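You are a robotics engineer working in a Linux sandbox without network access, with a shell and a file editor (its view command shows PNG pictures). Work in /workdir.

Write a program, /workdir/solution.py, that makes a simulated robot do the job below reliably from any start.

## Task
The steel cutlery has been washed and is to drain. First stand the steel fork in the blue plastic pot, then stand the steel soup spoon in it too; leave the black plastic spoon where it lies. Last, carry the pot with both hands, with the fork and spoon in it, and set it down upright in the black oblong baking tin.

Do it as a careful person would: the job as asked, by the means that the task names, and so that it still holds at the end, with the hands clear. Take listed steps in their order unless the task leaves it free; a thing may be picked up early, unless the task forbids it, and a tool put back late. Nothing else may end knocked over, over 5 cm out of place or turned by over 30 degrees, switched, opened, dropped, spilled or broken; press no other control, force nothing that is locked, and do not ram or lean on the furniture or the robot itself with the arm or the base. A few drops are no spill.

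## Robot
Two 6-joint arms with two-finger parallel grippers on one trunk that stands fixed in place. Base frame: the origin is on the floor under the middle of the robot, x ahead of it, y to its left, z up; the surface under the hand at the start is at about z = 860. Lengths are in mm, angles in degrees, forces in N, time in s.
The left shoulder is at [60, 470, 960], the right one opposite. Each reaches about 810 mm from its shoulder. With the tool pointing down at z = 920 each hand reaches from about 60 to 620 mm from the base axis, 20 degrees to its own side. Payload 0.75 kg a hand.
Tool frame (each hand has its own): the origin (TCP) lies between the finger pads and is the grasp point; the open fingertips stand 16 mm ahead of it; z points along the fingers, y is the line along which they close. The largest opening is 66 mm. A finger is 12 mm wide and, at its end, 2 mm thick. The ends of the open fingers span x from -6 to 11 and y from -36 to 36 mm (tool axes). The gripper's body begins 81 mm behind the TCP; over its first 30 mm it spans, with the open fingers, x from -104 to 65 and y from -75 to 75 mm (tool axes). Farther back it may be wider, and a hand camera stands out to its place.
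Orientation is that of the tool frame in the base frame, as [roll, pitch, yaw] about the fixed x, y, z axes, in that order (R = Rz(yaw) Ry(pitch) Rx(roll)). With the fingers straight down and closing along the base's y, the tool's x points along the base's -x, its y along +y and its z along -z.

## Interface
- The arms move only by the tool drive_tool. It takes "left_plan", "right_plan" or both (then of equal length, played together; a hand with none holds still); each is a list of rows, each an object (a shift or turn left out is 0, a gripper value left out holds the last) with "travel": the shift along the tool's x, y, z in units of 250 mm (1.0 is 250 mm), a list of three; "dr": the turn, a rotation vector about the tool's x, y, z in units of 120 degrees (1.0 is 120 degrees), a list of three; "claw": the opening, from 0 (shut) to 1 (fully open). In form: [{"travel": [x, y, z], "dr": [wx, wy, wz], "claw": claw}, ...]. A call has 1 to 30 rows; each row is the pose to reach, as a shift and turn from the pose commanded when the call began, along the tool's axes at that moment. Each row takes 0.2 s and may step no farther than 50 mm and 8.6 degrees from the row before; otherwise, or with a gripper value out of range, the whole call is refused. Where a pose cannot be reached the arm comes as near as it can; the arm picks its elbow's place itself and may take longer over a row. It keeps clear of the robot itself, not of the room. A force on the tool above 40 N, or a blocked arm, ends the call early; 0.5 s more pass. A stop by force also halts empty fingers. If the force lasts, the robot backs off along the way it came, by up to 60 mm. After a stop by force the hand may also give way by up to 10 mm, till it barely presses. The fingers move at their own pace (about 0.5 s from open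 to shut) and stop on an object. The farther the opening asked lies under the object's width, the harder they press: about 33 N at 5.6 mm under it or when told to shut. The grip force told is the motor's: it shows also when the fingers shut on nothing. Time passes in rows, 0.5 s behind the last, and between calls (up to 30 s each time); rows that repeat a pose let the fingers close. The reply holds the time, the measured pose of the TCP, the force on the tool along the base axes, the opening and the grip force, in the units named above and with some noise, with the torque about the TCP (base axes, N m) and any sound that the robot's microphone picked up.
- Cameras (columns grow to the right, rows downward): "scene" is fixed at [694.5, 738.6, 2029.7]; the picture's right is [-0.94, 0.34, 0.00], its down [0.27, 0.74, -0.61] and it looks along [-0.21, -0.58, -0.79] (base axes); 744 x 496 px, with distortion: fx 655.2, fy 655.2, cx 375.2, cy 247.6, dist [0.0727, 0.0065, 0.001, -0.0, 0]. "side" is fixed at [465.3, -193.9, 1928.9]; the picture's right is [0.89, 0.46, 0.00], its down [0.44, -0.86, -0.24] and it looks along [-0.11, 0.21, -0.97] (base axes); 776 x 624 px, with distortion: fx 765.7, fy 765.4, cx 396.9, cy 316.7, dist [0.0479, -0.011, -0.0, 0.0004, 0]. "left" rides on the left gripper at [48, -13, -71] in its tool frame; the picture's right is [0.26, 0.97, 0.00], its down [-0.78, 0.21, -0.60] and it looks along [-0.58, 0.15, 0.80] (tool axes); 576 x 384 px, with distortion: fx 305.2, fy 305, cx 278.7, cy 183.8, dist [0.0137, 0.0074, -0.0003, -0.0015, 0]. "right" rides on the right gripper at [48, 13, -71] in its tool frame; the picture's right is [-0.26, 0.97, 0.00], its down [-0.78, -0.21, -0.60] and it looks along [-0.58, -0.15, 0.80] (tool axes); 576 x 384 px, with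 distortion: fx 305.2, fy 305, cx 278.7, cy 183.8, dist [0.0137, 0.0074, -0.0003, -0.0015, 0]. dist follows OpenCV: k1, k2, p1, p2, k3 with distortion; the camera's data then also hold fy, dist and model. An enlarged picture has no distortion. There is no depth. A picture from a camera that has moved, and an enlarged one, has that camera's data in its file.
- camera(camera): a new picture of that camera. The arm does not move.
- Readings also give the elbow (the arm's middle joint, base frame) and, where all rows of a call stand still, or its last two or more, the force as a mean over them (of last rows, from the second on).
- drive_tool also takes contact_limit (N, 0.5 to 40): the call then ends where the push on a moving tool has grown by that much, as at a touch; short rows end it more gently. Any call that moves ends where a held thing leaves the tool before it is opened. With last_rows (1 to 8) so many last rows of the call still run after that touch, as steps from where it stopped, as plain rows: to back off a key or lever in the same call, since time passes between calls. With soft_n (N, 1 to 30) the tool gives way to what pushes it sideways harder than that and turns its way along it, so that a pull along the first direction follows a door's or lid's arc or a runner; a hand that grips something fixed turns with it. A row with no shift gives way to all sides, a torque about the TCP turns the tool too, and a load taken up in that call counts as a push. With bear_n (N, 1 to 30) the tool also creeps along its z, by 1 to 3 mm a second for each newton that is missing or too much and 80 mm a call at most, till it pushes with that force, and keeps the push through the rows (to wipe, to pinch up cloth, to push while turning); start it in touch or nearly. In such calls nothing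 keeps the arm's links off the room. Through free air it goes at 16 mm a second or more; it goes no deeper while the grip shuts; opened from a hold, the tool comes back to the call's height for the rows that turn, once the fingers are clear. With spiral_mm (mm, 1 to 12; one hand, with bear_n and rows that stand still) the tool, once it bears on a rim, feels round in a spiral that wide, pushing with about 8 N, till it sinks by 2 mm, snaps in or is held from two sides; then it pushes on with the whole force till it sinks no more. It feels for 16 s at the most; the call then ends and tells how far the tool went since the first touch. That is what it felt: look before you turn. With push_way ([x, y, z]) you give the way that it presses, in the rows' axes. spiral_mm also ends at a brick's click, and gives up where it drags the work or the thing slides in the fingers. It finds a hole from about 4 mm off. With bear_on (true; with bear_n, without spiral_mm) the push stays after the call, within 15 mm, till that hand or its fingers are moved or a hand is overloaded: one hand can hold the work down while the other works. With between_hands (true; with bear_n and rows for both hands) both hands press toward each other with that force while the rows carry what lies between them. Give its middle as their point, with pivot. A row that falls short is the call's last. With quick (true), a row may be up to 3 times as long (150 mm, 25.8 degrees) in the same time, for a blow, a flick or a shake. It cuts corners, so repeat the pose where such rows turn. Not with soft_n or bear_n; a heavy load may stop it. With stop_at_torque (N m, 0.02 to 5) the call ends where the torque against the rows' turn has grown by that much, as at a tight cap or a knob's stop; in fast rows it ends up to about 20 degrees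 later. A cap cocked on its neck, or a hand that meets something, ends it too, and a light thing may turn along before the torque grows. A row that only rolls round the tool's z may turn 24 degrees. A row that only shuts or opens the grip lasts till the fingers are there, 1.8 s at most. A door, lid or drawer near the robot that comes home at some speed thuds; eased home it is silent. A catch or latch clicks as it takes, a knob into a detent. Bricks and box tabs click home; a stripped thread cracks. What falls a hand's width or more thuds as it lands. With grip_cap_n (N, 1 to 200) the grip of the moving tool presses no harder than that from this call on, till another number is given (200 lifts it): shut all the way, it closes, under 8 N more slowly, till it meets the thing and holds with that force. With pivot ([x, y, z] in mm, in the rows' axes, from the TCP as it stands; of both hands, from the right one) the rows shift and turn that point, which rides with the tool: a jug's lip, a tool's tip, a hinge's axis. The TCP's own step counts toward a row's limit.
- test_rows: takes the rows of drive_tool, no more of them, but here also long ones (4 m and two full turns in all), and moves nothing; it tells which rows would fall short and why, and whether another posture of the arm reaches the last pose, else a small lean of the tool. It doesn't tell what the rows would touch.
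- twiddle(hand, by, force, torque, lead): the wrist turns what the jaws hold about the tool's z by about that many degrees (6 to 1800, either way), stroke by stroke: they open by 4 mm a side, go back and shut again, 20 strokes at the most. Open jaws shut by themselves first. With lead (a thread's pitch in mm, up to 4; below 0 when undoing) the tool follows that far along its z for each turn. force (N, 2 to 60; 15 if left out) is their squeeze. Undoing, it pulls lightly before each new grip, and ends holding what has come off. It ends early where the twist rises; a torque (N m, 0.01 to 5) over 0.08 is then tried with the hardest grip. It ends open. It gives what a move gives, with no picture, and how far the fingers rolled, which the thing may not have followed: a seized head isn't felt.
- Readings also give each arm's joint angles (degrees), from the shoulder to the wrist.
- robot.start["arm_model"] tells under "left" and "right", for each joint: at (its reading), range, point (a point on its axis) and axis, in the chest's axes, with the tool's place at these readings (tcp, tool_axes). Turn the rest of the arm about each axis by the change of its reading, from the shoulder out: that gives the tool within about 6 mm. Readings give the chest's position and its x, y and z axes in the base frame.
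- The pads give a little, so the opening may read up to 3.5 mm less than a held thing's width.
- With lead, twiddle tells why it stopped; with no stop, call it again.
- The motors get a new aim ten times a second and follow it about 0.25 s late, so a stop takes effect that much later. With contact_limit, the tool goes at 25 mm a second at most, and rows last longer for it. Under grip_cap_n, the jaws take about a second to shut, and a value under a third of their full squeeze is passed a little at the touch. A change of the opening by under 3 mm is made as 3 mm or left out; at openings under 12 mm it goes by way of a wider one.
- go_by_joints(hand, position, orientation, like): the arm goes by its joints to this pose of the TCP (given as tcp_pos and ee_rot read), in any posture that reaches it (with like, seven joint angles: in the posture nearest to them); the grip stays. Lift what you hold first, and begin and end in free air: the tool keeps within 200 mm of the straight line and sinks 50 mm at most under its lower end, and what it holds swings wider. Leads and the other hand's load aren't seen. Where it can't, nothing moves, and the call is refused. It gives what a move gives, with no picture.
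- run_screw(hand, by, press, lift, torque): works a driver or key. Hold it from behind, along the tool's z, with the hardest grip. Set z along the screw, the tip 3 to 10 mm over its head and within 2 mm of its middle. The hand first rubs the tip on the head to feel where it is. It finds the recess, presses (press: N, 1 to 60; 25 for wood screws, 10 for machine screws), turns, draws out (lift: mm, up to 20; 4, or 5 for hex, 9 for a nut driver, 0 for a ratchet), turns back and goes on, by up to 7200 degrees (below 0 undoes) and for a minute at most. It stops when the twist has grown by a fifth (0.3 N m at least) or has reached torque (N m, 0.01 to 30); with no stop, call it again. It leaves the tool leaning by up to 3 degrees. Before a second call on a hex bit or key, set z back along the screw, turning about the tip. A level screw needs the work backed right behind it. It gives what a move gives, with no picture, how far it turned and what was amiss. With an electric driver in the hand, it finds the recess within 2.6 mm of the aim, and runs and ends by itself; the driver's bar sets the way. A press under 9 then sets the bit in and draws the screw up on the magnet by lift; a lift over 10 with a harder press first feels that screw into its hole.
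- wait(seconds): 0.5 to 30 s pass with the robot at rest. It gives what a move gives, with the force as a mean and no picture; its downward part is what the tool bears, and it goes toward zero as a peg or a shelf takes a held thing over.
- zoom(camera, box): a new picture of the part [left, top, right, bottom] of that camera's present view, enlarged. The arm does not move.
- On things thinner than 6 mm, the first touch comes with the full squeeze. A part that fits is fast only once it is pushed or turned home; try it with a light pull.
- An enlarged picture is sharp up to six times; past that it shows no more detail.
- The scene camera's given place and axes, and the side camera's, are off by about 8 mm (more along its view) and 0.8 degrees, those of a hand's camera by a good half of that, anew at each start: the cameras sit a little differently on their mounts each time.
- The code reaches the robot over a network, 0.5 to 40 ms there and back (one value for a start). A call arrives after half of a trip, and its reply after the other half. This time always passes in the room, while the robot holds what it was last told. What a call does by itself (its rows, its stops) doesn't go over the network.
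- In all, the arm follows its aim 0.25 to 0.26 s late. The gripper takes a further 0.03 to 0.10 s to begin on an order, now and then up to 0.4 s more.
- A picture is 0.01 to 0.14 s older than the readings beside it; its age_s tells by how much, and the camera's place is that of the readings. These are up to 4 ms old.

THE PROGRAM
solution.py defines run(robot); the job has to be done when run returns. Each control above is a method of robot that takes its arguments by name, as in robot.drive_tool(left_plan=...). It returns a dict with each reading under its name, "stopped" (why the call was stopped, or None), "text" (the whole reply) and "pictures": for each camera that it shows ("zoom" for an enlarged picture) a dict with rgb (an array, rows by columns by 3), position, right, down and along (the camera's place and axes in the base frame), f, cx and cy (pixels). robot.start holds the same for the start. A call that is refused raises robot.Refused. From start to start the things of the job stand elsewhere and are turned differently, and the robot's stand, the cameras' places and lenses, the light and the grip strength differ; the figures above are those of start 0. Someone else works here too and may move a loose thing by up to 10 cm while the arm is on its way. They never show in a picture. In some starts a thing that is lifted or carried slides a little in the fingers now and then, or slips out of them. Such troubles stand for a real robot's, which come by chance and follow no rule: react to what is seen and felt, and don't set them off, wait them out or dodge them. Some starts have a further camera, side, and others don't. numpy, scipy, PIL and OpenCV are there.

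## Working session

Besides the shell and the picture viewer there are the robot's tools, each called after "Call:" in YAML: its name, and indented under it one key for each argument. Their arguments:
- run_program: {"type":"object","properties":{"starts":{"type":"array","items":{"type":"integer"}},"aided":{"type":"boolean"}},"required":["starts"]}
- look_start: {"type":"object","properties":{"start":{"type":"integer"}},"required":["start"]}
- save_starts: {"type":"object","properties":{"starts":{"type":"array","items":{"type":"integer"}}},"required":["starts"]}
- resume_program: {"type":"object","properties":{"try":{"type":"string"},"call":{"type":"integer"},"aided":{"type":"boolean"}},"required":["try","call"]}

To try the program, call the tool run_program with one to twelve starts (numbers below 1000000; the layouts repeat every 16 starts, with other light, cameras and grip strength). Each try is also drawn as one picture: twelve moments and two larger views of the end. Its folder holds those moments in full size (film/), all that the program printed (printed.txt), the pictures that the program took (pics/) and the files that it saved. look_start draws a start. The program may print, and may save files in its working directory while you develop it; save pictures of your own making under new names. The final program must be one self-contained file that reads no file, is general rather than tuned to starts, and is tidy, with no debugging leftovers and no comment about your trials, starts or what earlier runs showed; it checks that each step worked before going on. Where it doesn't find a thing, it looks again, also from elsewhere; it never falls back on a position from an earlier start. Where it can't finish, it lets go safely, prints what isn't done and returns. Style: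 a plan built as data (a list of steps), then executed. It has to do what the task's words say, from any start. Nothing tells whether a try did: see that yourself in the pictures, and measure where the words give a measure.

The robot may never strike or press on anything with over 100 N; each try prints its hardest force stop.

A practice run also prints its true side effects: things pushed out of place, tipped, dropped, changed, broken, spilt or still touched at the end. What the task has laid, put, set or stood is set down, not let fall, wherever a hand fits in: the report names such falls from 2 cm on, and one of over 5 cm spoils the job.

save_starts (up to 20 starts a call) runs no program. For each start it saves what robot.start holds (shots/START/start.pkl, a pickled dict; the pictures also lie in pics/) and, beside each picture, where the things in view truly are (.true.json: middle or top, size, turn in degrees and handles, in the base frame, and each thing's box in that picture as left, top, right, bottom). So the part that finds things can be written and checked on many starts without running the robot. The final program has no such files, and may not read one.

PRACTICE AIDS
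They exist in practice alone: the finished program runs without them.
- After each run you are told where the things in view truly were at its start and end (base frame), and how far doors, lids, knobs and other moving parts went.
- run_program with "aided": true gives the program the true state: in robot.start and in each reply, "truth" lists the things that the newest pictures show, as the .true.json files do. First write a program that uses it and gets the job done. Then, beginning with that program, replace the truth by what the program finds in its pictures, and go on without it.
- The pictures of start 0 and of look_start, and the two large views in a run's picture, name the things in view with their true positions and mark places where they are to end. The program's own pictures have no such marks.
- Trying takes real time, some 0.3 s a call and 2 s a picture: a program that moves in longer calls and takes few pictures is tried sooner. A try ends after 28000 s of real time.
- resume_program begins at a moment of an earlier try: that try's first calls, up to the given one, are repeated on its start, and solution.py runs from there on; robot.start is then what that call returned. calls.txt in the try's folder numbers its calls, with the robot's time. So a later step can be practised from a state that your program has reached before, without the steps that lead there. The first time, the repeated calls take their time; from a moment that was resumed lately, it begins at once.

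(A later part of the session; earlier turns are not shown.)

```bash
cd /workdir && cat src/d_job.py
```

```text
# ---------------------------------------------------------------- looking round

PARK = (120.0, 330.0, 1075.0)                  # the left hand's place; the right one's mirrors it
WAIT = (300.0, 380.0, 1075.0)
LOOKOUTS = ((190.0, 200.0, 0.0), (190.0, 30.0, 0.0), (340.0, 120.0, 0.0), (200.0, 300.0, 35.0))   # x, y, heading
LOOKOUT_Z = 1150.0
CLEAR_Z = 1060.0


class Job:
    """What the robot knows of the state of its work."""

    def __init__(self, robot):
        self.rig = Rig(robot)
        self.room = Room()
        self.held = None           # the piece of cutlery in a hand
        self.carry = None          # the pot between both hands
        self.pot_in_tin = False

    def free_arms(self):
        return [arm for arm in self.rig.arms.values() if not self.carry and not (self.held and self.held.arm is arm)]

    def load_of(self, arm):
        return [self.held.points()] if self.held and self.held.arm is arm else []


def mirrored_pose(arm, x, y, z, heading, pitch=0.0):
    return Pose(np.array([x, -arm.side * y, z]), pointing(-arm.side * heading, pitch))


def park(job, arm):
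    """Take a hand out of the fixed cameras' way; with a load, it stays over the counter."""
    goal = mirrored_pose(arm, *(WAIT if job.load_of(arm) else PARK), -67.0)
    if norm(arm.forward(arm.aim).at - goal.at) > 15.0:
        job.rig.rise(arm, CLEAR_Z)
        job.rig.travel(arm, goal, job.room, job.load_of(arm))
        job.rig.anchor(arm)


def viewpoints(job, with_hands):
    """Views of the counter, one after another: the fixed cameras', then the free hands' from high up."""
    rig = job.rig
    rig.wide = {camera: rig.look(camera) for camera in rig.fixed_cameras}
    yield from rig.wide.items()
    for arm in job.free_arms() if with_hands else ():
        for x, y, heading in LOOKOUTS:
            rig.travel(arm, mirrored_pose(arm, x, y, LOOKOUT_Z, heading, 10.0), job.room, claw=1.0)
            yield arm.hand, rig.look(arm.hand)
        park(job, arm)


def sight(rig, camera, view, kinds):
    """Where one view shows the pot, the tin and these pieces of cutlery."""
    def closer(points):
        return (camera in rig.wide and rig.look_closely(camera, points)) or view

    pot = spot_pot(view)
    pot = pot and best_of([fit_pot(view, pot)], seen=0.5, support=0.6)
    hidden = [pot.place(POT_BODY)] if pot else []
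    seen = {"pot": pot, "tin": find_tin(view.without(hidden, 2))}
    for kind in kinds:
        for guess in piece_places(view.without(hidden, 2), kind, WORK_AREA):
            close = closer(guess.place(box_points((-35, 225), (-40, 40), (0, 0), pitch=300)))
            seen[kind] = recognise(close.without(hidden, 4), kind, guess)
            if seen[kind]:
                break
    return {name: pose for name, pose in seen.items() if pose}


def survey(job, needed, also=(), with_hands=True):
    """Look till the things needed are found; what is seen of the pot and the tin goes into job.room."""
    for arm in job.rig.arms.values():
        park(job, arm)
    found = {}
    for camera, view in viewpoints(job, with_hands):
        seen = sight(job.rig, camera, view, [kind for kind in OUTLINES if kind in (*needed, *also) and kind not in found])
        shift = found["pot"].at - seen["pot"].at if "pot" in found and "pot" in seen else np.zeros(3)
        found = {name: pose.shifted(shift) for name, pose in seen.items()} | found
        job.room.pot, job.room.tin = found.get("pot", job.room.pot), found.get("tin", job.room.tin)
        if all(name in found for name in needed):
            break
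    else:
        raise Setback("cannot find the " + " or the ".join(name for name in needed if name not in found))
    for arm in job.rig.arms.values():
        park(job, arm)
    return found


def check_pot_has_stayed(job):
    """Raise a Setback if a fixed camera shows blue near the pot where the survey had none."""
    for camera, before in job.rig.wide.items():
        near = before.silhouette(job.room.pot.place(POT_BODY * [3.6, 3.6, 1.0])) > 0
        known = cv2.dilate(is_blue(before.rgb).astype(np.uint8), np.ones((9, 9), np.uint8)) > 0
        fresh = is_blue(job.rig.look(camera).rgb) & near & ~known
        if fresh.sum() > 0.08 * before.silhouette(job.room.pot.place(POT_BODY)).sum():
            raise Setback("the pot has been moved")


def penalty(value, wanted, scale):
    """A cost that grows quickly as a value falls short of what is wanted."""
    return (np.maximum(wanted - value, 0.0) / scale) ** 2


def cramp(arm, poses):
    """A cost for coming near the joints' limits; infinite beyond them."""
    leeway = arm.leeway(poses)
    return penalty(leeway, 12.0, 7.0) if leeway > 3.0 else np.inf


def overreach(stretch):
    """A cost for a long reach, where the joints' friction reads as a large force."""
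    return np.where(stretch < 590.0, penalty(520.0, stretch, 26.0), np.inf)


def strain(arm, poses):
    return cramp(arm, poses) + overreach(max(arm.stretch(pose) for pose in poses))


# ---------------------------------------------------------------- the cutlery

PICK_GAP = 36.0
TOUCH_GAP = 27.0
HANDLE_GAPS = (2.0, 19.0)                      # what the opening reads with a handle between the fingers
FINGER_END = np.array([3.1, 0.0, FINGERTIP])
SEATS = ((16.0, 0.0), (20.0, -24.0))           # for the first and second piece: lean, and its tip's place


@dataclass
class Grasp:
    """A pinch across a lying handle, with the piece's head in the hand camera's view."""
    arm: Arm
    along: float         # from the end of the handle
    pitch: float
    skew: float = 0.0    # for where the wrist cannot turn all the way; the pads then turn the piece

    def in_hand(self, piece):
        return replace(self, skew=0.0).tool(piece).inverse().then(piece)

    def tool(self, piece, height=0.0, back=0.0):
        axes = pointing(piece.heading + self.skew, self.pitch)
        corner = 5.3 * abs(np.sin(np.radians(self.pitch)))
        end = piece.place([self.along, 0, 0]) - level(piece.heading) * back + UP * (height + corner - PIECE_TOP)
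        return Pose(end - axes @ FINGER_END, axes)

    def lookout(self, piece, height):
        """A pose from which the whole piece is seen, swung toward the shoulder where the arm is too short."""
        tool = self.tool(piece, height, 30.0 + height * (0.3 + np.tan(np.radians(self.pitch))))
        point = piece.place([self.along, 0, 0])
        hinge = level(heading_of(self.arm.shoulder - point) + 90.0)
        poses = [Pose(point, turn(*hinge * angle)).then(tool.shifted(-point)) for angle in range(0, 31, 5)]
        return next((pose for pose in poses if self.arm.stretch(pose) < 530.0), poses[-1])

    def approach(self, piece):
        high = replace(self, pitch=0.0).lookout(piece, 150.0)
        return [high, self.lookout(piece, 45.0), self.tool(piece, 18.0), self.tool(piece)]


@dataclass
class Held:
    kind: str
    arm: Arm
    came_from: Pose
    in_hand: Pose

    def points(self):
        return self.in_hand.place(box_points((0, PIECE_LENGTH), (-15, 15), (0, 0), pitch=20))


def insertion(in_hand, pot, heading, count):
    """Tool poses that put a piece head first into the pot, leaning toward the heading, away from the hand:
    with its tip over the pot's mouth, within it, and on its floor."""
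    lean, seat = SEATS[count]
    axes = turn(0, 0, heading + 180.0) @ turn(0, 90.0 - lean, 0)
    tips = ((-2.0, POT_HEIGHT + 22.0), (0.25 * seat - 2.0, POT_HEIGHT - 25.0), (seat, POT_FLOOR))
    return [Pose(pot.at + level(heading) * ahead + UP * height - axes[:, 0] * PIECE_LENGTH, axes).then(in_hand.inverse())
            for ahead, height in tips]


def choose_heading(arm, in_hand, room):
    """The cost and heading of the best insertion.  The handles are to lean one way, clear of the hands."""
    wished = next(iter(room.standing.values()), 0.0)
    options = []
    for heading in range(-90, 91, 15):
        poses = insertion(in_hand, room.pot, heading, len(room.standing))
        cost = abs(heading - wished) / 25 + strain(arm, poses)
        if np.isfinite(cost):
            hand = poses[-1].place(hand_points(PICK_GAP))
            clearance = min(replace(room, standing={}).clearance(hand).min(), hand[:, 2].min() - COUNTER_Z)
            cost += penalty(clearance, 16.0, 5.0)
        options.append((cost, heading))
    return min(options)


def choose_grasp(arms, piece, room, clutter=np.zeros((0, 2))):
    """The grasp that keeps best clear of other things and lets the hand go on into the pot."""
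    options = []
    for arm, along, pitch, skew in product(arms, range(28, 57, 7), range(-20, 41, 10), (0.0, -11.0, 11.0)):
        grasp = Grasp(arm, along, pitch, skew)
        poses = grasp.approach(piece)
        cost = abs(along - 42.0) / 20 + abs(pitch - 10.0) / 15 + abs(skew) / 4 + strain(arm, poses)
        if not np.isfinite(cost):
            continue
        clearance = room.clearance(np.vstack([pose.place(hand_points(PICK_GAP)) for pose in poses[1:]])).min()
        beside = outside(np.abs(clutter[:, 0] - along) - 7.0, np.abs(clutter[:, 1]) - PICK_GAP / 2 - 5.0)
        cost += penalty(clearance, 24.0, 7.5) + penalty(beside.min(initial=99.0), 7.0, 7.0)
        if clearance > 3.0:
            options.append((cost + choose_heading(arm, grasp.in_hand(piece), room)[0], grasp))
    cost, grasp = min(options, key=lambda option: option[0], default=(np.inf, None))
    if not np.isfinite(cost):
        raise Setback("no hand can get at the handle")
    return grasp


def lying(piece, along):
    """A fitted piece laid level about the place where it is to be gripped."""
    return Pose(piece.place([along, 0, 0]), turn(0, 0, piece.heading)).then(Pose(np.array([-along, 0.0, 0.0])))


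def home_in(job, kind):
    """Bring a hand just over a piece's handle, looking again at each height."""
    rig = job.rig
    expected = survey(job, ("pot", kind))[kind]
    grasp = choose_grasp(rig.arms.values(), expected, job.room)
    arm = grasp.arm
    rig.travel(arm, grasp.approach(expected)[0], job.room, claw=1.0)
    view = rig.look(arm.hand)
    places = piece_places(view, kind, area_round(middle_of(expected), 170.0))
    piece = next(filter(None, (recognise(view, kind, guess) for guess in places)), None)
    if not piece or norm(middle_of(piece) - middle_of(expected)) > 60.0 or abs(wrapped(piece.heading - expected.heading)) > 15.0:
        raise Setback(f"the {kind} is not where it was seen")
    piece = lying(piece, grasp.along)
    grasp = choose_grasp([arm], piece, job.room.shifted(piece.at - expected.at), clutter_beside(view, piece))
    for stage, spread in ((1, (15, 15, 8, 2, 3, 5)), (2, (2, 8, 2, 2, 3, 3))):
        check_pot_has_stayed(job)
        rig.settle({arm: grasp.approach(piece)[stage]}, claw=PICK_GAP / FULL_GAP)
        view = rig.look(arm.hand)
        fits = [fit_piece(view, kind, piece.then(Pose(np.array([x, y, 0.0]))), spread)
                for x, y in product((0.0, -spread[0], spread[0]), (0.0, -10.0, 10.0))]
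        piece = best_of(fits, seen=0.4, support=0.55)
        if not piece:
            raise Setback(f"the {kind} is no longer under the hand")
        piece = lying(piece, grasp.along)
    return grasp, piece


def pick_up(job, kind):
    rig = job.rig
    grasp, piece = home_in(job, kind)
    arm = grasp.arm
    missing = arm.forward(arm.aim).at - arm.pose.at
    rig.move({arm: grasp.tool(piece, 8.0).shifted(missing)}, step=5.0, claw=TOUCH_GAP / FULL_GAP)
    if not rig.lower_to_touch([arm], 30.0):
        raise Setback("the fingers did not find the counter")
    rig.hover(arm, 0.6)
    job.held = Held(kind, arm, arm.pose.then(grasp.in_hand(piece)), grasp.in_hand(piece))
    rig.grip([arm], 0.0)
    check_grip(job)
    rig.move({arm: arm.forward(arm.aim).shifted(70.0 * UP)}, step=12.0)
    check_grip(job)


def check_grip(job):
    """Raise a Setback, and forget the piece, if the fingers have shut on nothing."""
    held = job.held
    if held.arm.gap > HANDLE_GAPS[1]:
        job.rig.grip([held.arm], 0.0)
    if held.arm.gap < HANDLE_GAPS[0]:
        job.held = None
        raise Setback(f"the {held.kind} is not in the hand")


def look_at_load(job):
    """A view from the hand that holds a piece, from which the piece's place in the fingers is renewed."""
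    held, arm = job.held, job.held.arm
    check_grip(job)
    view = job.rig.look(arm.hand)
    pinch = held.in_hand.inverse().place(FINGER_END) * [1, 0, 0]
    fits = [fit_piece(view, held.kind, arm.pose.then(held.in_hand).then(Pose(np.array([slide, 0.0, 0.0]))),
                      (8, 1, 1, 3, 5, 2), (5, 3, 2, 1.5), pinch) for slide in (0.0, -12.0, 12.0)]
    piece = best_of(fits, seen=0.25, support=0.55)
    if piece:
        held.in_hand = arm.pose.inverse().then(piece)
    return view.without([arm.pose.then(held.in_hand).place(part) for part in PIECE_PARTS[held.kind]], 4)


def upright_about(pot, height):
    """A fitted pot stood upright about the point of its axis at this height."""
    return Pose(pot.place([0, 0, height]) - UP * height)


def pot_lookout(job, view, mouth, heading):
    """A pose near the one over the pot's mouth from which the camera sees the pot past the fingers."""
    arm, load = job.held.arm, job.held.points()
    marks = job.room.pot.place(np.vstack([ring(POT_RADIUS + 14.0, POT_HEIGHT), POT_BODY[::4]]))
    options = []
    for dip, back, aside, up in product((0, 15, 30, 45), (0, 35, 70), range(-120, 121, 20), (25, 60)):
        shift = level(heading + 90.0) * aside - level(heading) * back + UP * up
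        pose = Pose(mouth.at + shift, mouth.axes @ turn(0, -dip, 0))
        seen = sample(view.clear, view.project(arm.pose.then(pose.inverse()).place(marks))[None]).mean()
        if seen > 0.2 and job.room.clearance(pose.place(load)).min() > 20.0:
            way = [pose.toward(mouth, share) for share in (0.0, 0.5, 1.0)]
            options.append((norm(shift) / 500 + dip / 250 - seen + strain(arm, way) / 20, pose))
    cost, pose = min(options, key=lambda option: option[0], default=(np.inf, None))
    return pose if np.isfinite(cost) else mouth.shifted(40.0 * UP - 30.0 * level(heading))


def check_pot_is_at(job, view, pot):
    """Raise a Setback, with the hand drawn up and the pot found anew, unless the view shows the pot there."""
    if pot is None or pot_mismatch(view, pot) > 0.3:
        job.rig.rise(job.held.arm, 1170.0, step=12.0)
        survey(job, ("pot",))
        raise Setback("the pot is not under the hand")


def stand_in_pot(job, kind):
    rig, held, arm, count = job.rig, job.held, job.held.arm, len(job.room.standing)
    rig.rise(arm, CLEAR_Z)
    view = look_at_load(job)
    cost, heading = choose_heading(arm, held.in_hand, job.room)
    if not np.isfinite(cost):
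        lay_down(job)
        raise Setback(f"the pot is out of reach with this grip on the {kind}")
    mouth = insertion(held.in_hand, job.room.pot, heading, count)[0]
    rig.travel(arm, pot_lookout(job, view, mouth, heading), job.room, [held.points()])
    view = look_at_load(job)
    pot = pot_near(view, job.room.pot)
    check_pot_is_at(job, view, pot)
    pot = upright_about(pot, POT_HEIGHT)
    for stage in (0, 1):
        rig.settle({arm: insertion(held.in_hand, pot, heading, count)[stage]}, step=20.0 - 10.0 * stage, within=4.0)
        view = look_at_load(job)
        fit = fit_pot(view, pot, (5, 5, 3, 0.5, 0.5, 0.01), (9, 5, 3, 2))
        pot = upright_about(best_of([fit], seen=0.08, support=0.7) or pot, POT_HEIGHT)
        check_pot_is_at(job, view, pot)
    missing = arm.forward(arm.aim).at - arm.pose.at
    rig.move({arm: insertion(held.in_hand, pot, heading, count)[2].shifted(missing + 12.0 * UP)}, step=10.0)
    check_grip(job)
    rig.lower_to_touch([arm], 42.0)
    check_pot_is_at(job, look_at_load(job), pot)
    rig.grip([arm], PICK_GAP / FULL_GAP)
    job.held = None
    job.room.standing[kind] = heading
    rig.move({arm: arm.forward(arm.aim).shifted(45.0 * UP - 40.0 * level(heading))}, step=12.0, claw=1.0)
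    rig.look(arm.hand)
    rig.move({arm: arm.forward(arm.aim).shifted(70.0 * UP)})
    rig.look(arm.hand)
    if kind in survey(job, ("pot",), also=(kind,)):
        del job.room.standing[kind]
        raise Setback(f"the {kind} lies beside the pot")
    for camera in rig.wide:
        rig.look_closely(camera, job.room.pot.place(POT_BODY * [2.2, 2.2, 1.9]))


def lay_down(job):
    """Put the piece that is held back where it came from."""
    rig, held, arm = job.rig, job.held, job.held.arm
    tool = held.came_from.then(held.in_hand.inverse())
    rig.rise(arm, CLEAR_Z)
    rig.travel(arm, tool.shifted(150.0 * UP), job.room, [held.points()])
    rig.settle({arm: tool.shifted(25.0 * UP)})
    rig.lower_to_touch([arm], 45.0)
    rig.grip([arm], PICK_GAP / FULL_GAP)
    job.held = None


# ---------------------------------------------------------------- the pot

GRIP_HEIGHT = 84.0
GRIP_PITCH = 65.0
GRIP_REACH = 33.5          # how far from the pot's axis a hand's open fingertips meet its wall
SQUEEZE = 8.0
LIFT = TIN_HEIGHT + 20.0
STAND_OFF = 70.0


def cradle(pot, heading, back=0.0):
    """The tool pose in which both open fingertips touch the pot's wall, or stand so far back from it."""
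    axes = pointing(heading, GRIP_PITCH)
    return pot.then(Pose(UP * GRIP_HEIGHT - level(heading) * (GRIP_REACH + back) - axes @ FINGER_END, axes))


@dataclass
class Carry:
    """The pot pressed between the two open hands.  All but pot and origin is told in the pot's axes."""
    headings: dict
    aims: dict           # the tool poses aimed at
    readings: dict       # the tools' places as they were read at first
    origin: Pose         # where the pot was taken, by the fixed cameras
    pot: Pose
    trims: dict = field(default_factory=dict)

    @property
    def across(self):
        """The way from the left hand to the right one."""
        left, right = self.readings.values()
        return self.pot.axes @ level(heading_of(right - left))


def choose_spot(headings, pot, tin):
    """The cost and pose of the best spot in the tin: as near its middle as both arms reach with ease.
    The pot may be turned on the way, which lets the farther arm reach straighter."""
    grid = np.array(list(product(np.linspace(-82, 82, 9), np.linspace(-54, 54, 7), [0.0])))
    places, options = tin.place(grid) * [1, 1, 0] + UP * COUNTER_Z, []
    for twist in (-30.0, -15.0, 0.0, 15.0, 30.0):
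        costs = norm(grid / [82, 54, 1]) ** 2 + abs(twist) / 40
        for arm, heading in headings.items():
            tool = cradle(Pose(LIFT * UP), heading + twist)
            costs += overreach(arm.stretch(Pose(tool.at + places, tool.axes)))
        spot = Pose(places[costs.argmin()], turn(0, 0, twist))
        way = [pot.toward(spot, share).shifted(LIFT * UP) for share in np.linspace(0, 1, 6)] + [spot]
        options.append((costs.min() + sum(cramp(arm, [cradle(pose, heading) for pose in way] + [cradle(spot, heading, 40.0)])
                                          for arm, heading in headings.items()), spot))
    return min(options, key=lambda option: option[0])


def choose_headings(rig, room):
    """From where each hand is to come at the pot: as nearly opposite as the arms' reach allows."""
    options = []
    for left, right in product(range(-110, -39, 10), range(40, 111, 10)):
        headings = dict(zip(rig.arms.values(), (left, right)))
        cost = ((180 - right + left) / 36) ** 2 if 130 <= right - left <= 180 else np.inf
        for arm, heading in headings.items():
            back = cradle(room.pot, heading, STAND_OFF)
            cost += strain(arm, [back.shifted(110.0 * UP), back.shifted(55.0 * UP), back, cradle(room.pot, heading)])
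        if np.isfinite(cost):
            options.append((cost + choose_spot(headings, room.pot, room.tin)[0], headings))
    cost, headings = min(options, key=lambda option: option[0], default=(np.inf, None))
    if not np.isfinite(cost):
        raise Setback("the two hands cannot reach both the pot and the tin")
    return headings


def take_pot(job, _):
    rig = job.rig
    survey(job, ("pot", "tin"))
    headings = choose_headings(rig, job.room)
    pots = dict.fromkeys(headings, job.room.pot)
    for arm, heading in headings.items():
        rig.travel(arm, cradle(pots[arm], heading, STAND_OFF).shifted(110.0 * UP), job.room, claw=1.0)
    for back in (STAND_OFF, 30.0):
        check_pot_has_stayed(job)
        rig.settle({arm: cradle(pots[arm], heading, back) for arm, heading in headings.items()})
        for arm in headings:
            pot = pot_near(rig.look(arm.hand), pots[arm])
            if not pot:
                raise Setback(f"the pot is not before the {arm.hand} hand")
            pots[arm] = upright_about(pot, GRIP_HEIGHT)
    rig.settle({arm: cradle(pots[arm], heading, 8.0) for arm, heading in headings.items()}, step=8.0)
    rig.move({arm: arm.forward(arm.aim).shifted(level(heading) * 8.0) for arm, heading in headings.items()}, step=3.0)
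    pot = Pose(np.mean([pose.at for pose in pots.values()], 0))
    job.carry = carry = Carry(headings, {arm: pot.inverse().then(arm.forward(arm.aim)) for arm in headings},
                              {arm: arm.pose.at - pot.at for arm in headings}, job.room.pot, pot)
    for share in (0.5, 1.0):
        squeeze(carry, share * SQUEEZE)
        rig.grip(headings, 1.0)
    rig.grip(headings, 1.0 - 4.0 / FULL_GAP)
    carry.readings = {arm: arm.pose.at - pot.at for arm in headings}
    for arm in headings:
        rig.look(arm.hand)


def squeeze(carry, force):
    for arm in carry.headings:
        arm.push = -arm.side * force * carry.across


def shift_pot(job, goal, stride):
    """Carry the pot to a pose in short moves, keeping the hands level with each other."""
    carry, begin = job.carry, job.carry.pot
    left, right = carry.headings
    for share in np.linspace(0, 1, int(norm(goal.at - begin.at) / stride) + 2)[1:]:
        carry.pot = pot = begin.toward(goal, share)
        squeeze(carry, SQUEEZE)
        job.rig.move({arm: pot.then(aim).shifted(carry.trims.get(arm, 0.0)) for arm, aim in carry.aims.items()},
                     step=stride / 3, hold=0)
        misses = {arm: pot.place(reading) - arm.pose.at for arm, reading in carry.readings.items()}
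        closed = (misses[right] - misses[left]) @ carry.across
        for arm, miss in misses.items():
            miss = miss - arm.side * carry.across * closed / 2
            carry.trims[arm] = np.clip(carry.trims.get(arm, 0.0) + 0.6 * miss, -15.0, 15.0)


def carry_pot(job, _):
    rig, carry = job.rig, job.carry
    offset = carry.pot.at - carry.origin.at
    shift_pot(job, carry.pot.shifted(LIFT * UP), 9.0)
    for arm in carry.headings:
        rig.look(arm.hand)
    spot = choose_spot(carry.headings, carry.origin, job.room.tin)[1]
    shift_pot(job, spot.shifted(offset + LIFT * UP), 24.0)
    for camera in (*HANDS, *rig.wide):
        rig.look(camera)
    shift_pot(job, spot.shifted(offset + 16.0 * UP), 9.0)
    job.room.pot = Pose(spot.at)
    set_pot_down(job)
    found = survey(job, ("pot", "tin"))
    job.pot_in_tin = bool(np.all(np.abs(found["tin"].inverse().place(found["pot"].at)[:2]) < TIN_HALF - 40.0))
    if not job.pot_in_tin:
        raise Setback("the pot does not stand in the tin")


def set_pot_down(job):
    rig, carry = job.rig, job.carry
    rig.lower_to_touch(carry.headings, 36.0)
    squeeze(carry, 0.0)
    rig.grip(carry.headings, 1.0)
    job.carry = None
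    rig.move({arm: arm.forward(arm.aim).shifted(8.0 * UP - 45.0 * carry.pot.axes @ level(heading))
              for arm, heading in carry.headings.items()}, step=8.0)


# ---------------------------------------------------------------- the plan

def is_taken_up(job, kind):
    return kind in job.room.standing or bool(job.held and job.held.kind == kind)


def stands_in_pot(job, kind):
    return kind in job.room.standing


def pot_is_taken(job, _):
    return job.pot_in_tin or job.carry is not None


def pot_is_in_tin(job, _):
    return job.pot_in_tin


@dataclass(frozen=True)
class Step:
    says: str
    act: Callable
    done: Callable
    thing: str
    tries: int = 6


PLAN = [
    Step("pick up the fork", pick_up, is_taken_up, "fork"),
    Step("stand the fork in the pot", stand_in_pot, stands_in_pot, "fork"),
    Step("pick up the spoon", pick_up, is_taken_up, "spoon"),
    Step("stand the spoon in the pot", stand_in_pot, stands_in_pot, "spoon"),
    Step("take the pot in both hands", take_pot, pot_is_taken, "pot"),
    Step("set the pot down in the tin", carry_pot, pot_is_in_tin, "pot"),
]


def steps_left(job):
    return [step for step in PLAN if not step.done(job, step.thing)]


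def attempt(job, says, act, *arguments):
    try:
        act(job, *arguments)
    except (Setback, job.rig.robot.Refused) as setback:
        print(f"Could not {says}: {setback}.")
        job.rig.fixed_cameras.reverse()


def run(robot):
    """Always go on with the first step whose result does not hold, so that what was lost is done again."""
    job, tries = Job(robot), Counter()
    while steps_left(job):
        step = steps_left(job)[0]
        tries[step] += 1
        if tries[step] > step.tries:
            break
        attempt(job, step.says, step.act, step.thing)
    undone = [step.says for step in steps_left(job)]
    if job.held:
        attempt(job, f"lay the {job.held.kind} down", lay_down)
    if job.carry:
        attempt(job, "set the pot down", set_pot_down)
    for arm in job.free_arms():
        attempt(job, f"take the {arm.hand} hand away", park, arm)
    print("Not done: " + "; ".join(undone) + "." if undone else "The pot stands in the tin with the fork and the spoon in it.")
```

```bash
cd /workdir && cat src/z_dev.py build.sh tr.sh pic.py tmp/lib.py; ls runs; ls tmp
```

```text
# ================================================================ DEV ONLY
import pickle as _pickle, traceback as _tb, sys as _sys
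np.set_printoptions(precision=1, suppress=True, linewidth=200)
_real_run = run
_N = [0]
_LOG = open('trace.txt', 'w')
_print = print
def print(*a, **k):
    k.pop('file', None); _print(*a, file=_LOG, flush=True, **k)
    t = ' '.join(str(x) for x in a)
    if t.startswith(('Could not', 'Not done', 'The pot stands', 'STOP', 'SOUND', 'RESULT', 'Traceback')): _print(f'[{_N[0]}]', t[:1500] if t.startswith('Trace') else t[:230])
def _fmt(v):
    if isinstance(v, Pose): return f"<{v.at} h{v.heading:.0f} t{v.tilt:.1f}>"
    if isinstance(v, Fit): return f"Fit({_fmt(v.pose)} seen {v.seen:.2f} sup {v.support:.2f})"
    if isinstance(v, Grasp): return f"Grasp({v.arm.hand} s{v.along} a{v.pitch})"
    if isinstance(v, Arm): return v.hand
    if isinstance(v, dict): return '{' + ', '.join(f"{_fmt(k)}: {_fmt(x)}" for k, x in v.items()) + '}'
    if isinstance(v, (tuple, list)): return '(' + ', '.join(_fmt(x) for x in v) + ')'
    if isinstance(v, float): return f"{v:.2f}"
    return str(v)[:60]
def _trace(name):
    f = globals()[name]
    def g(*a, **k):
        r = f(*a, **k)
        extra = ''
        if name == 'best_of':
            extra = _sys._getframe(1).f_code.co_name + ' ' + ' '.join(f"{x.seen:.2f}/{x.support:.2f}" for x in a[0])
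        print(f"   [{_N[0]}] {name} {extra} {[x for x in a if isinstance(x, str)]} -> {_fmt(r)}")
        return r
    globals()[name] = g
for _n in ('best_of', 'recognise', 'survey', 'choose_grasp', 'choose_headings', 'pot_mismatch', 'pot_lookout'): _trace(_n)
_send = Rig.send
def _send2(self, rows, options):
    try: _send(self, rows, options)
    finally:
        f = _sys._getframe(2)
        names = []
        while f and f.f_code.co_name != 'attempt': names.append(f.f_code.co_name); f = f.f_back
        for arm in rows[0]:
            r = self.robot.last; aim = arm.forward(arm.aim)
            print(f"[{_N[0]}] t={r['time']} {'<'.join(names[:3])} {arm.hand[0]} n={len(rows)} p={arm.pose.at} d={arm.pose.at - aim.at} dR={turn_of(arm.pose.axes @ aim.axes.T)} F={r[arm.hand + '_contact_force']} gap={arm.gap} g={r[arm.hand + '_gripper_force']}" + (' ' + str(r.get('sound')) if r.get('sound') else ''))
Rig.send = _send2
_attempt = attempt
def attempt(job, says, act, *a):
    print('==', says); _attempt(job, says, act, *a)
class _Proxy:
    def __init__(s, robot): s.r = robot; s.start = robot.start; s.Refused = robot.Refused; s.log = []; s.last = robot.start; s.truth = {}
    def __getattr__(s, name):
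        def call(**k):
            _N[0] += 1
            try: r = getattr(s.r, name)(**k)
            except s.Refused as e:
                s.log.append((name, k, str(e))); raise
            s.log.append((name, k, r)); s.last = r
            if r.get('stopped'): print('STOP', r['text'][:400].replace('\n', ' | '))
            if 'heard' in r['text'] or 'sound' in r['text']: print('SOUND', [l for l in r['text'].split('\n') if 'heard' in l or 'sound' in l])
            if name in ('camera', 'zoom'):
                for t in r.get('truth') or []:
                    if t['name'] not in ('fork', 'soup spoon', 'salad spoon', 'cutlery pot', 'pie tin'): continue
                    v = (t.get('centre'), t.get('yaw'), t.get('tilt'))
                    if s.truth.get(t['name']) != v:
                        s.truth[t['name']] = v; print(f"      TRUTH [{_N[0]}] {t['name']} {v} {t.get('foot_top_z')}")
            return r
        return call
def run(robot):
    p = _Proxy(robot)
    try: _real_run(p)
    except Exception: print(_tb.format_exc())
    if getattr(robot, 'replay', False) is not True:
        import io
        def slim(r):
            if not isinstance(r, dict) or not r.get('pictures'): return r
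            return {**r, 'pictures': {c: {**q, 'rgb': cv2.imencode('.png', np.asarray(q['rgb']))[1] if False else None} for c, q in r['pictures'].items()}}
        _pickle.dump((slim(p.start), [(n, k, slim(r)) for n, k, r in p.log]), open('log.pkl', 'wb'))
#!/bin/bash
cd /workdir
if [ "$1" = final ]; then cat src/a_head.py src/b_vision.py src/c_arm.py src/d_job.py > solution.py
else cat src/a_head.py src/b_vision.py src/c_arm.py src/d_job.py src/z_dev.py > solution.py; fi
python3 -m py_compile solution.py && wc -l solution.py
#!/bin/bash
# tr.sh run from to : the trace between two call numbers
python3 - "$@" <<'P'
import sys,re
run,a,b=sys.argv[1],int(sys.argv[2]),int(sys.argv[3]); skip=sys.argv[4] if len(sys.argv)>4 else 'lower_to_touch|hover'; n=0
for l in open(f'/workdir/runs/{run}/trace.txt'):
    m=re.search(r'\[(\d+)\] ',l[:22])
    if m: n=int(m.group(1))
    if a<=n<=b and not re.search(skip,l): print(re.sub(r' dR=\[.*?\]','',re.sub(r' +',' ',l.rstrip()))[:190])
P
"""pic.py cols width run:call[,call..] ... -> tmp/a.png ; call ranges a-b give all hand pictures, a+b all pictures"""
import sys; sys.path.insert(0,'/workdir/tmp')
from lib import *
ims=[]
for a in sys.argv[3:]:
    run,calls=a.split(':'); start,log=load(run)
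    ns=[]
    for c in calls.split(','):
        if '-' in c: lo,hi=map(int,c.split('-')); ns+=[n for n in range(lo,min(hi+1,len(log))) if log[n][0]=='camera' and log[n][1]['camera'] in HANDS]
        elif '+' in c: lo,hi=map(int,c.split('+')); ns+=[n for n in range(lo,min(hi+1,len(log))) if log[n][0] in('camera','zoom')]
        else: ns.append(int(c))
    for n in ns:
        im=list(log[n][2]['pictures'].values())[0]['rgb'][...,::-1].copy(); cv2.putText(im,f'{run}:{n}',(5,22),0,.7,(0,255,0),2); ims.append(im)
sheet(ims,int(sys.argv[1]),'tmp/a.png',int(sys.argv[2]))
import sys,pickle,json,time,glob,os
os.chdir('/workdir')
exec(''.join(open(f'src/{n}.py').read() for n in ('a_head','b_vision','c_arm','d_job')))
np.set_printoptions(precision=1,suppress=True,linewidth=190)
def load(run):
    d=f'runs/{run}'; start,log=pickle.load(open(d+'/log.pkl','rb'))
    files=sorted(glob.glob(d+'/pics/*.png'),key=lambda f:int(os.path.basename(f).split('_')[0]))
    rd=lambda f: cv2.imread(f)[...,::-1].copy()
    for c,p in start['pictures'].items(): p['rgb']=rd(f'{d}/pics/000_{c}.png')
    files=[f for f in files if not os.path.basename(f).startswith('000_')]
    i=0
    for n,k,r in log:
        if isinstance(r,dict) and r.get('pictures'):
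            for c,p in r['pictures'].items():
                assert files[i].endswith(c+'.png'),(files[i],c); p['rgb']=rd(files[i]); p['file']=files[i]; i+=1
    return start,[None]+log
class FR:
    class Refused(Exception): pass
    def __init__(s,start): s.start=start
def view_at(start,log,n,rig=None):
    """the view of call n as the program had it"""
    rig=rig or Rig(FR(start)); v=None
    for name,k,r in log[1:n+1]:
        if not isinstance(r,dict): continue
        if 'left_tcp_pos' in r:
            for a in rig.arms.values(): a.read(r)
        if name=='camera' and k['camera'] in HANDS and (len(rig.mount_errors[k['camera']])<5 or r is log[n][2]): v=rig.hand_view(rig.arms[k['camera']],r['pictures'][k['camera']])
    name,k,r=log[n]
    if not(name=='camera' and k['camera'] in HANDS): v=View(list(r['pictures'].values())[0])
    return v,rig
def truth_at(start,log,n):
    t={}
    for r in [start]+[x[2] for x in log[1:n+1]]:
        if isinstance(r,dict):
            for th in r.get('truth') or []: t[th['name']]=th
    return t
def draw(v,items=(),mask=True,scale=1):
    im=v.rgb[...,::-1].astype(np.uint8).copy()
    if mask:
        cs,_=cv2.findContours((v.clear<.5).astype(np.uint8),cv2.RETR_LIST,cv2.CHAIN_APPROX_NONE); cv2.drawContours(im,cs,-1,(255,0,255),1)
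    im=cv2.resize(im,None,fx=scale,fy=scale)
    for pts,col in items:
        for p in v.project(pts): cv2.circle(im,(int((p[0]+.5)*scale),int((p[1]+.5)*scale)),1,col,-1)
    return im
def sheet(ims,cols,out,w=576):
    ims=[cv2.resize(i,(w,int(i.shape[0]*w/i.shape[1]))) for i in ims]; h=max(i.shape[0] for i in ims)
    ims=[np.pad(i,((0,h-i.shape[0]),(0,0),(0,0))) for i in ims]
    while len(ims)%cols: ims.append(np.zeros_like(ims[0]))
    cv2.imwrite(out,np.vstack([np.hstack(ims[i:i+cols]) for i in range(0,len(ims),cols)]))
002_start0
003_start0
004_start0
005_start0
006_start0
006_start1
006_start2
007_start0
008_start2
008_start4
009_start0
009_start2
010_start0
010_start2
011_start1
011_start3
011_start4
011_start5
011_start6
011_start7
011_start8
011_start9
a.png
b.png
d1.py
d2.py
e_pinch.py
fb.py
fr.py
gr.py
lib.py
m_scene_0.png
m_scene_1.png
m_scene_2.png
m_scene_3.png
m_side.png
m_side_0.png
m_side_1.png
m_side_2.png
m_side_3.png
mont.py
mont2.py
p2.py
potfit.py
rect1.py
rect2.py
tf.py
tips.py
tp.py
tq.py
tv.py
```

```bash
cd /workdir && ./tr.sh 011_start3 100 135 && python3 pic.py 3 576 011_start3:100-135
```

```text
[105] t=148.3 grip<pick_up r n=7 p=[ 325.3 -152. 875.7] d=[0.8 0.5 0.8] F=[2.1, 1.8, 9.1] gap=11.6 g=33.3
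[106] t=150.4 move<pick_up r n=8 p=[ 324.2 -153. 943.8] d=[-0.3 -0.5 -1.1] F=[-0.5, 1.1, -9.6] gap=11.6 g=33.4
== stand the spoon in the pot
[107] t=152.4 move<rise<stand_in_pot r n=7 p=[ 323.6 -153.4 1059.1] d=[-0.9 -0.9 -0.9] F=[-5.6, -6.8, -8.6] gap=11.6 g=32.9
 TRUTH [108] soup spoon ([365.0, -187.0, 1046.0], -34.0, 1) [1041.0, 1051.0]
 [108] best_of look_at_load 0.52/1.00 0.53/1.00 0.53/1.00 [] -> <[ 285.2 -129.2 1047.2] h-32 t2.9>
 [108] pot_lookout [] -> <[ 367.6 -124.2 1195.6] h-1 t107.1>
[109] t=159.4 travel<stand_in_pot r n=30 p=[ 372.6 -154.1 1120.4] d=[ 5. -29.9 -75.2] F=[8.0, 15.8, 5.7] gap=11.6 g=33.3
[110] t=164.2 travel<stand_in_pot r n=21 p=[ 367.5 -123.5 1193.4] d=[-0.1 0.7 -2.2] F=[4.6, 15.5, 5.0] gap=11.6 g=32.9
 TRUTH [111] soup spoon ([369.0, -132.0, 1137.0], 174.0, 68) [1047.0, 1227.0]
 [111] best_of look_at_load 0.50/0.92 0.50/0.95 0.52/0.90 [] -> <[ 394.4 -123. 1232.1] h-179 t69.2>
 [111] best_of pot_near 0.39/1.00 0.41/1.00 0.39/1.00 [] -> <[402.1 -24.4 856.6] h0 t1.6>
 [111] pot_mismatch [] -> 0.00
[112] t=166.7 move<settle<stand_in_pot r n=9 p=[ 435.5 -23.6 1131.1] d=[-0.4 0.2 -2. ] F=[-8.5, -17.0, -5.1] gap=11.6 g=33.2
 TRUTH [113] soup spoon ([438.0, -32.0, 1075.0], 173.0, 69) [985.0, 1165.0]
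 [113] best_of look_at_load 0.53/0.96 0.43/0.88 0.54/0.96 [] -> <[ 461. -22.8 1163.6] h179 t70.0>
 [113] best_of stand_in_pot 0.16/1.00 [] -> <[400.7 -23.5 857. ] h-0 t0.0>
 [113] pot_mismatch [] -> 0.36
[114] t=168.6 move<rise<check_pot_is_at r n=6 p=[ 436.1 -23.5 1167.1] d=[ 0.2 0.3 -2.9] F=[-7.6, -18.7, -8.4] gap=11.6 g=32.9
[115] t=175.0 travel<park<survey r n=29 p=[ 299.9 -380.4 1075.9] d=[-0.1 -0.4 0.9] F=[-0.1, 0.6, 4.6] gap=11.6 g=33.0
 TRUTH [117] soup spoon ([319.0, -336.0, 1061.0], 66.0, 3) [1055.0, 1067.0]
 [118] best_of sight 1.00/0.98 [] -> <[399.4 -24.1 859.9] h-0 t0.1>
 [118] best_of find_tin 1.00/1.00 1.00/0.44 1.00/0.47 [] -> <[641.1 -25.7 856.8] h78 t1.9>
 [118] survey [] -> {pot: <[399.4 -24.1 859.9] h-0 t0.1>, tin: <[641.1 -25.7 856.8] h78 t1.9>}
Could not stand the spoon in the pot: the pot is not under the hand.
== stand the spoon in the pot
 [119] best_of look_at_load 0.50/0.99 0.50/0.99 0.52/0.94 [] -> <[ 282.7 -422. 1062.5] h67 t2.8>
 [119] pot_lookout [] -> <[ 405.7 -42.9 1162. ] h14 t108.5>
[120] t=182.9 travel<stand_in_pot r n=30 p=[ 405.2 -43.1 1160.2] d=[-0.5 -0.2 -1.8] F=[-5.5, -14.9, -5.1] gap=11.4 g=32.8
 TRUTH [121] soup spoon ([411.0, -53.0, 1105.0], -172.0, 70) [1014.0, 1196.0]
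 [121] best_of look_at_load 0.50/0.96 0.50/0.96 0.53/0.82 [] -> <[ 432.1 -35.5 1201.9] h-165 t70.8>
 [121] best_of pot_near 0.18/1.00 0.17/1.00 0.18/1.00 [] -> <[400.9 -25.7 865.2] h0 t0.9>
 [121] pot_mismatch [] -> 0.16
[122] t=184.7 move<settle<stand_in_pot r n=5 p=[ 432.1 -17.4 1138.4] d=[-0.5 -0.7 -1. ] F=[-8.2, -14.8, -4.6] gap=11.4 g=33.4
 TRUTH [123] soup spoon ([437.0, -27.0, 1084.0], -172.0, 69) [993.0, 1174.0]
 [123] best_of look_at_load 0.47/0.96 0.38/0.83 0.47/0.95 [] -> <[ 458.5 -9.7 1175.9] h-164 t70.1>
 [123] best_of stand_in_pot 0.21/1.00 [] -> <[399.9 -26. 865.1] h-0 t0.0>
 [123] pot_mismatch [] -> 0.13
[124] t=186.7 move<settle<stand_in_pot r n=7 p=[ 427.6 -18.5 1096.3] d=[-0.8 0. 0.1] F=[0.2, -0.7, 4.0] gap=11.4 g=32.9
 TRUTH [125] soup spoon ([433.0, -28.0, 1042.0], -174.0, 69) [952.0, 1133.0]
 [125] best_of look_at_load 0.45/0.93 0.45/0.90 0.58/0.64 [] -> <[ 456.4 -11.3 1137.5] h-166 t69.5>
 [125] best_of stand_in_pot 0.11/1.00 [] -> <[398. -25.5 864.8] h0 t0.0>
 [125] pot_mismatch [] -> 0.39
[126] t=189.2 move<rise<check_pot_is_at r n=9 p=[ 427.7 -17.5 1166. ] d=[-0.7 1. -4. ] F=[-2.4, -5.8, -8.0] gap=11.4 g=33.6
[127] t=195.8 travel<park<survey r n=30 p=[ 300.9 -380.3 1074.6] d=[ 0.9 -0.3 -0.4] F=[10.7, 4.3, 3.5] gap=11.4 g=33.1
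 TRUTH [129] soup spoon ([319.0, -338.0, 1058.0], 66.0, 2) [1052.0, 1064.0]
 [130] best_of sight 1.00/0.62 [] -> <[401.5 -17.1 859.9] h-0 t0.0>
 [130] best_of find_tin 0.67/0.89 0.69/0.57 0.76/0.42 [] -> <[646.3 -16.2 860.4] h77 t0.5>
 [130] survey [] -> {pot: <[401.5 -17.1 859.9] h-0 t0.0>, tin: <[646.3 -16.2 860.4] h77 t0.5>}
Could not stand the spoon in the pot: the pot is not under the hand.
== stand the spoon in the pot
 [131] best_of look_at_load 0.45/1.00 0.46/1.00 0.46/1.00 [] -> <[ 282.5 -424.9 1062.6] h68 t3.4>
 [131] pot_lookout [] -> <[ 406.5 -35.8 1159.3] h13 t110.0>
[132] t=203.6 travel<stand_in_pot r n=30 p=[ 406.1 -35.6 1158.3] d=[-0.4 0.2 -1. ] F=[-4.8, -12.7, -4.6] gap=11.4 g=32.4
 TRUTH [133] soup spoon ([410.0, -45.0, 1103.0], -172.0, 69) [1013.0, 1194.0]
 [133] best_of look_at_load 0.50/0.98 0.50/0.98 0.50/0.96 [] -> <[ 434.1 -28.2 1199.6] h-166 t69.2>
 [133] best_of pot_near 0.26/1.00 0.26/1.00 0.24/1.00 [] -> <[401.8 -27.5 866.5] h0 t1.7>
 [133] pot_mismatch [] -> 0.37
[134] t=205.0 move<rise<check_pot_is_at r n=3 p=[ 406.2 -35.2 1168. ] d=[-0.3 0.6 -2. ] F=[-3.5, -11.4, -7.6] gap=11.4 g=33.0
[135] t=211.5 travel<park<survey r n=30 p=[ 300.5 -380.8 1075.2] d=[ 0.5 -0.8 0.2] F=[9.6, 5.4, 3.6] gap=11.3 g=33.3
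```

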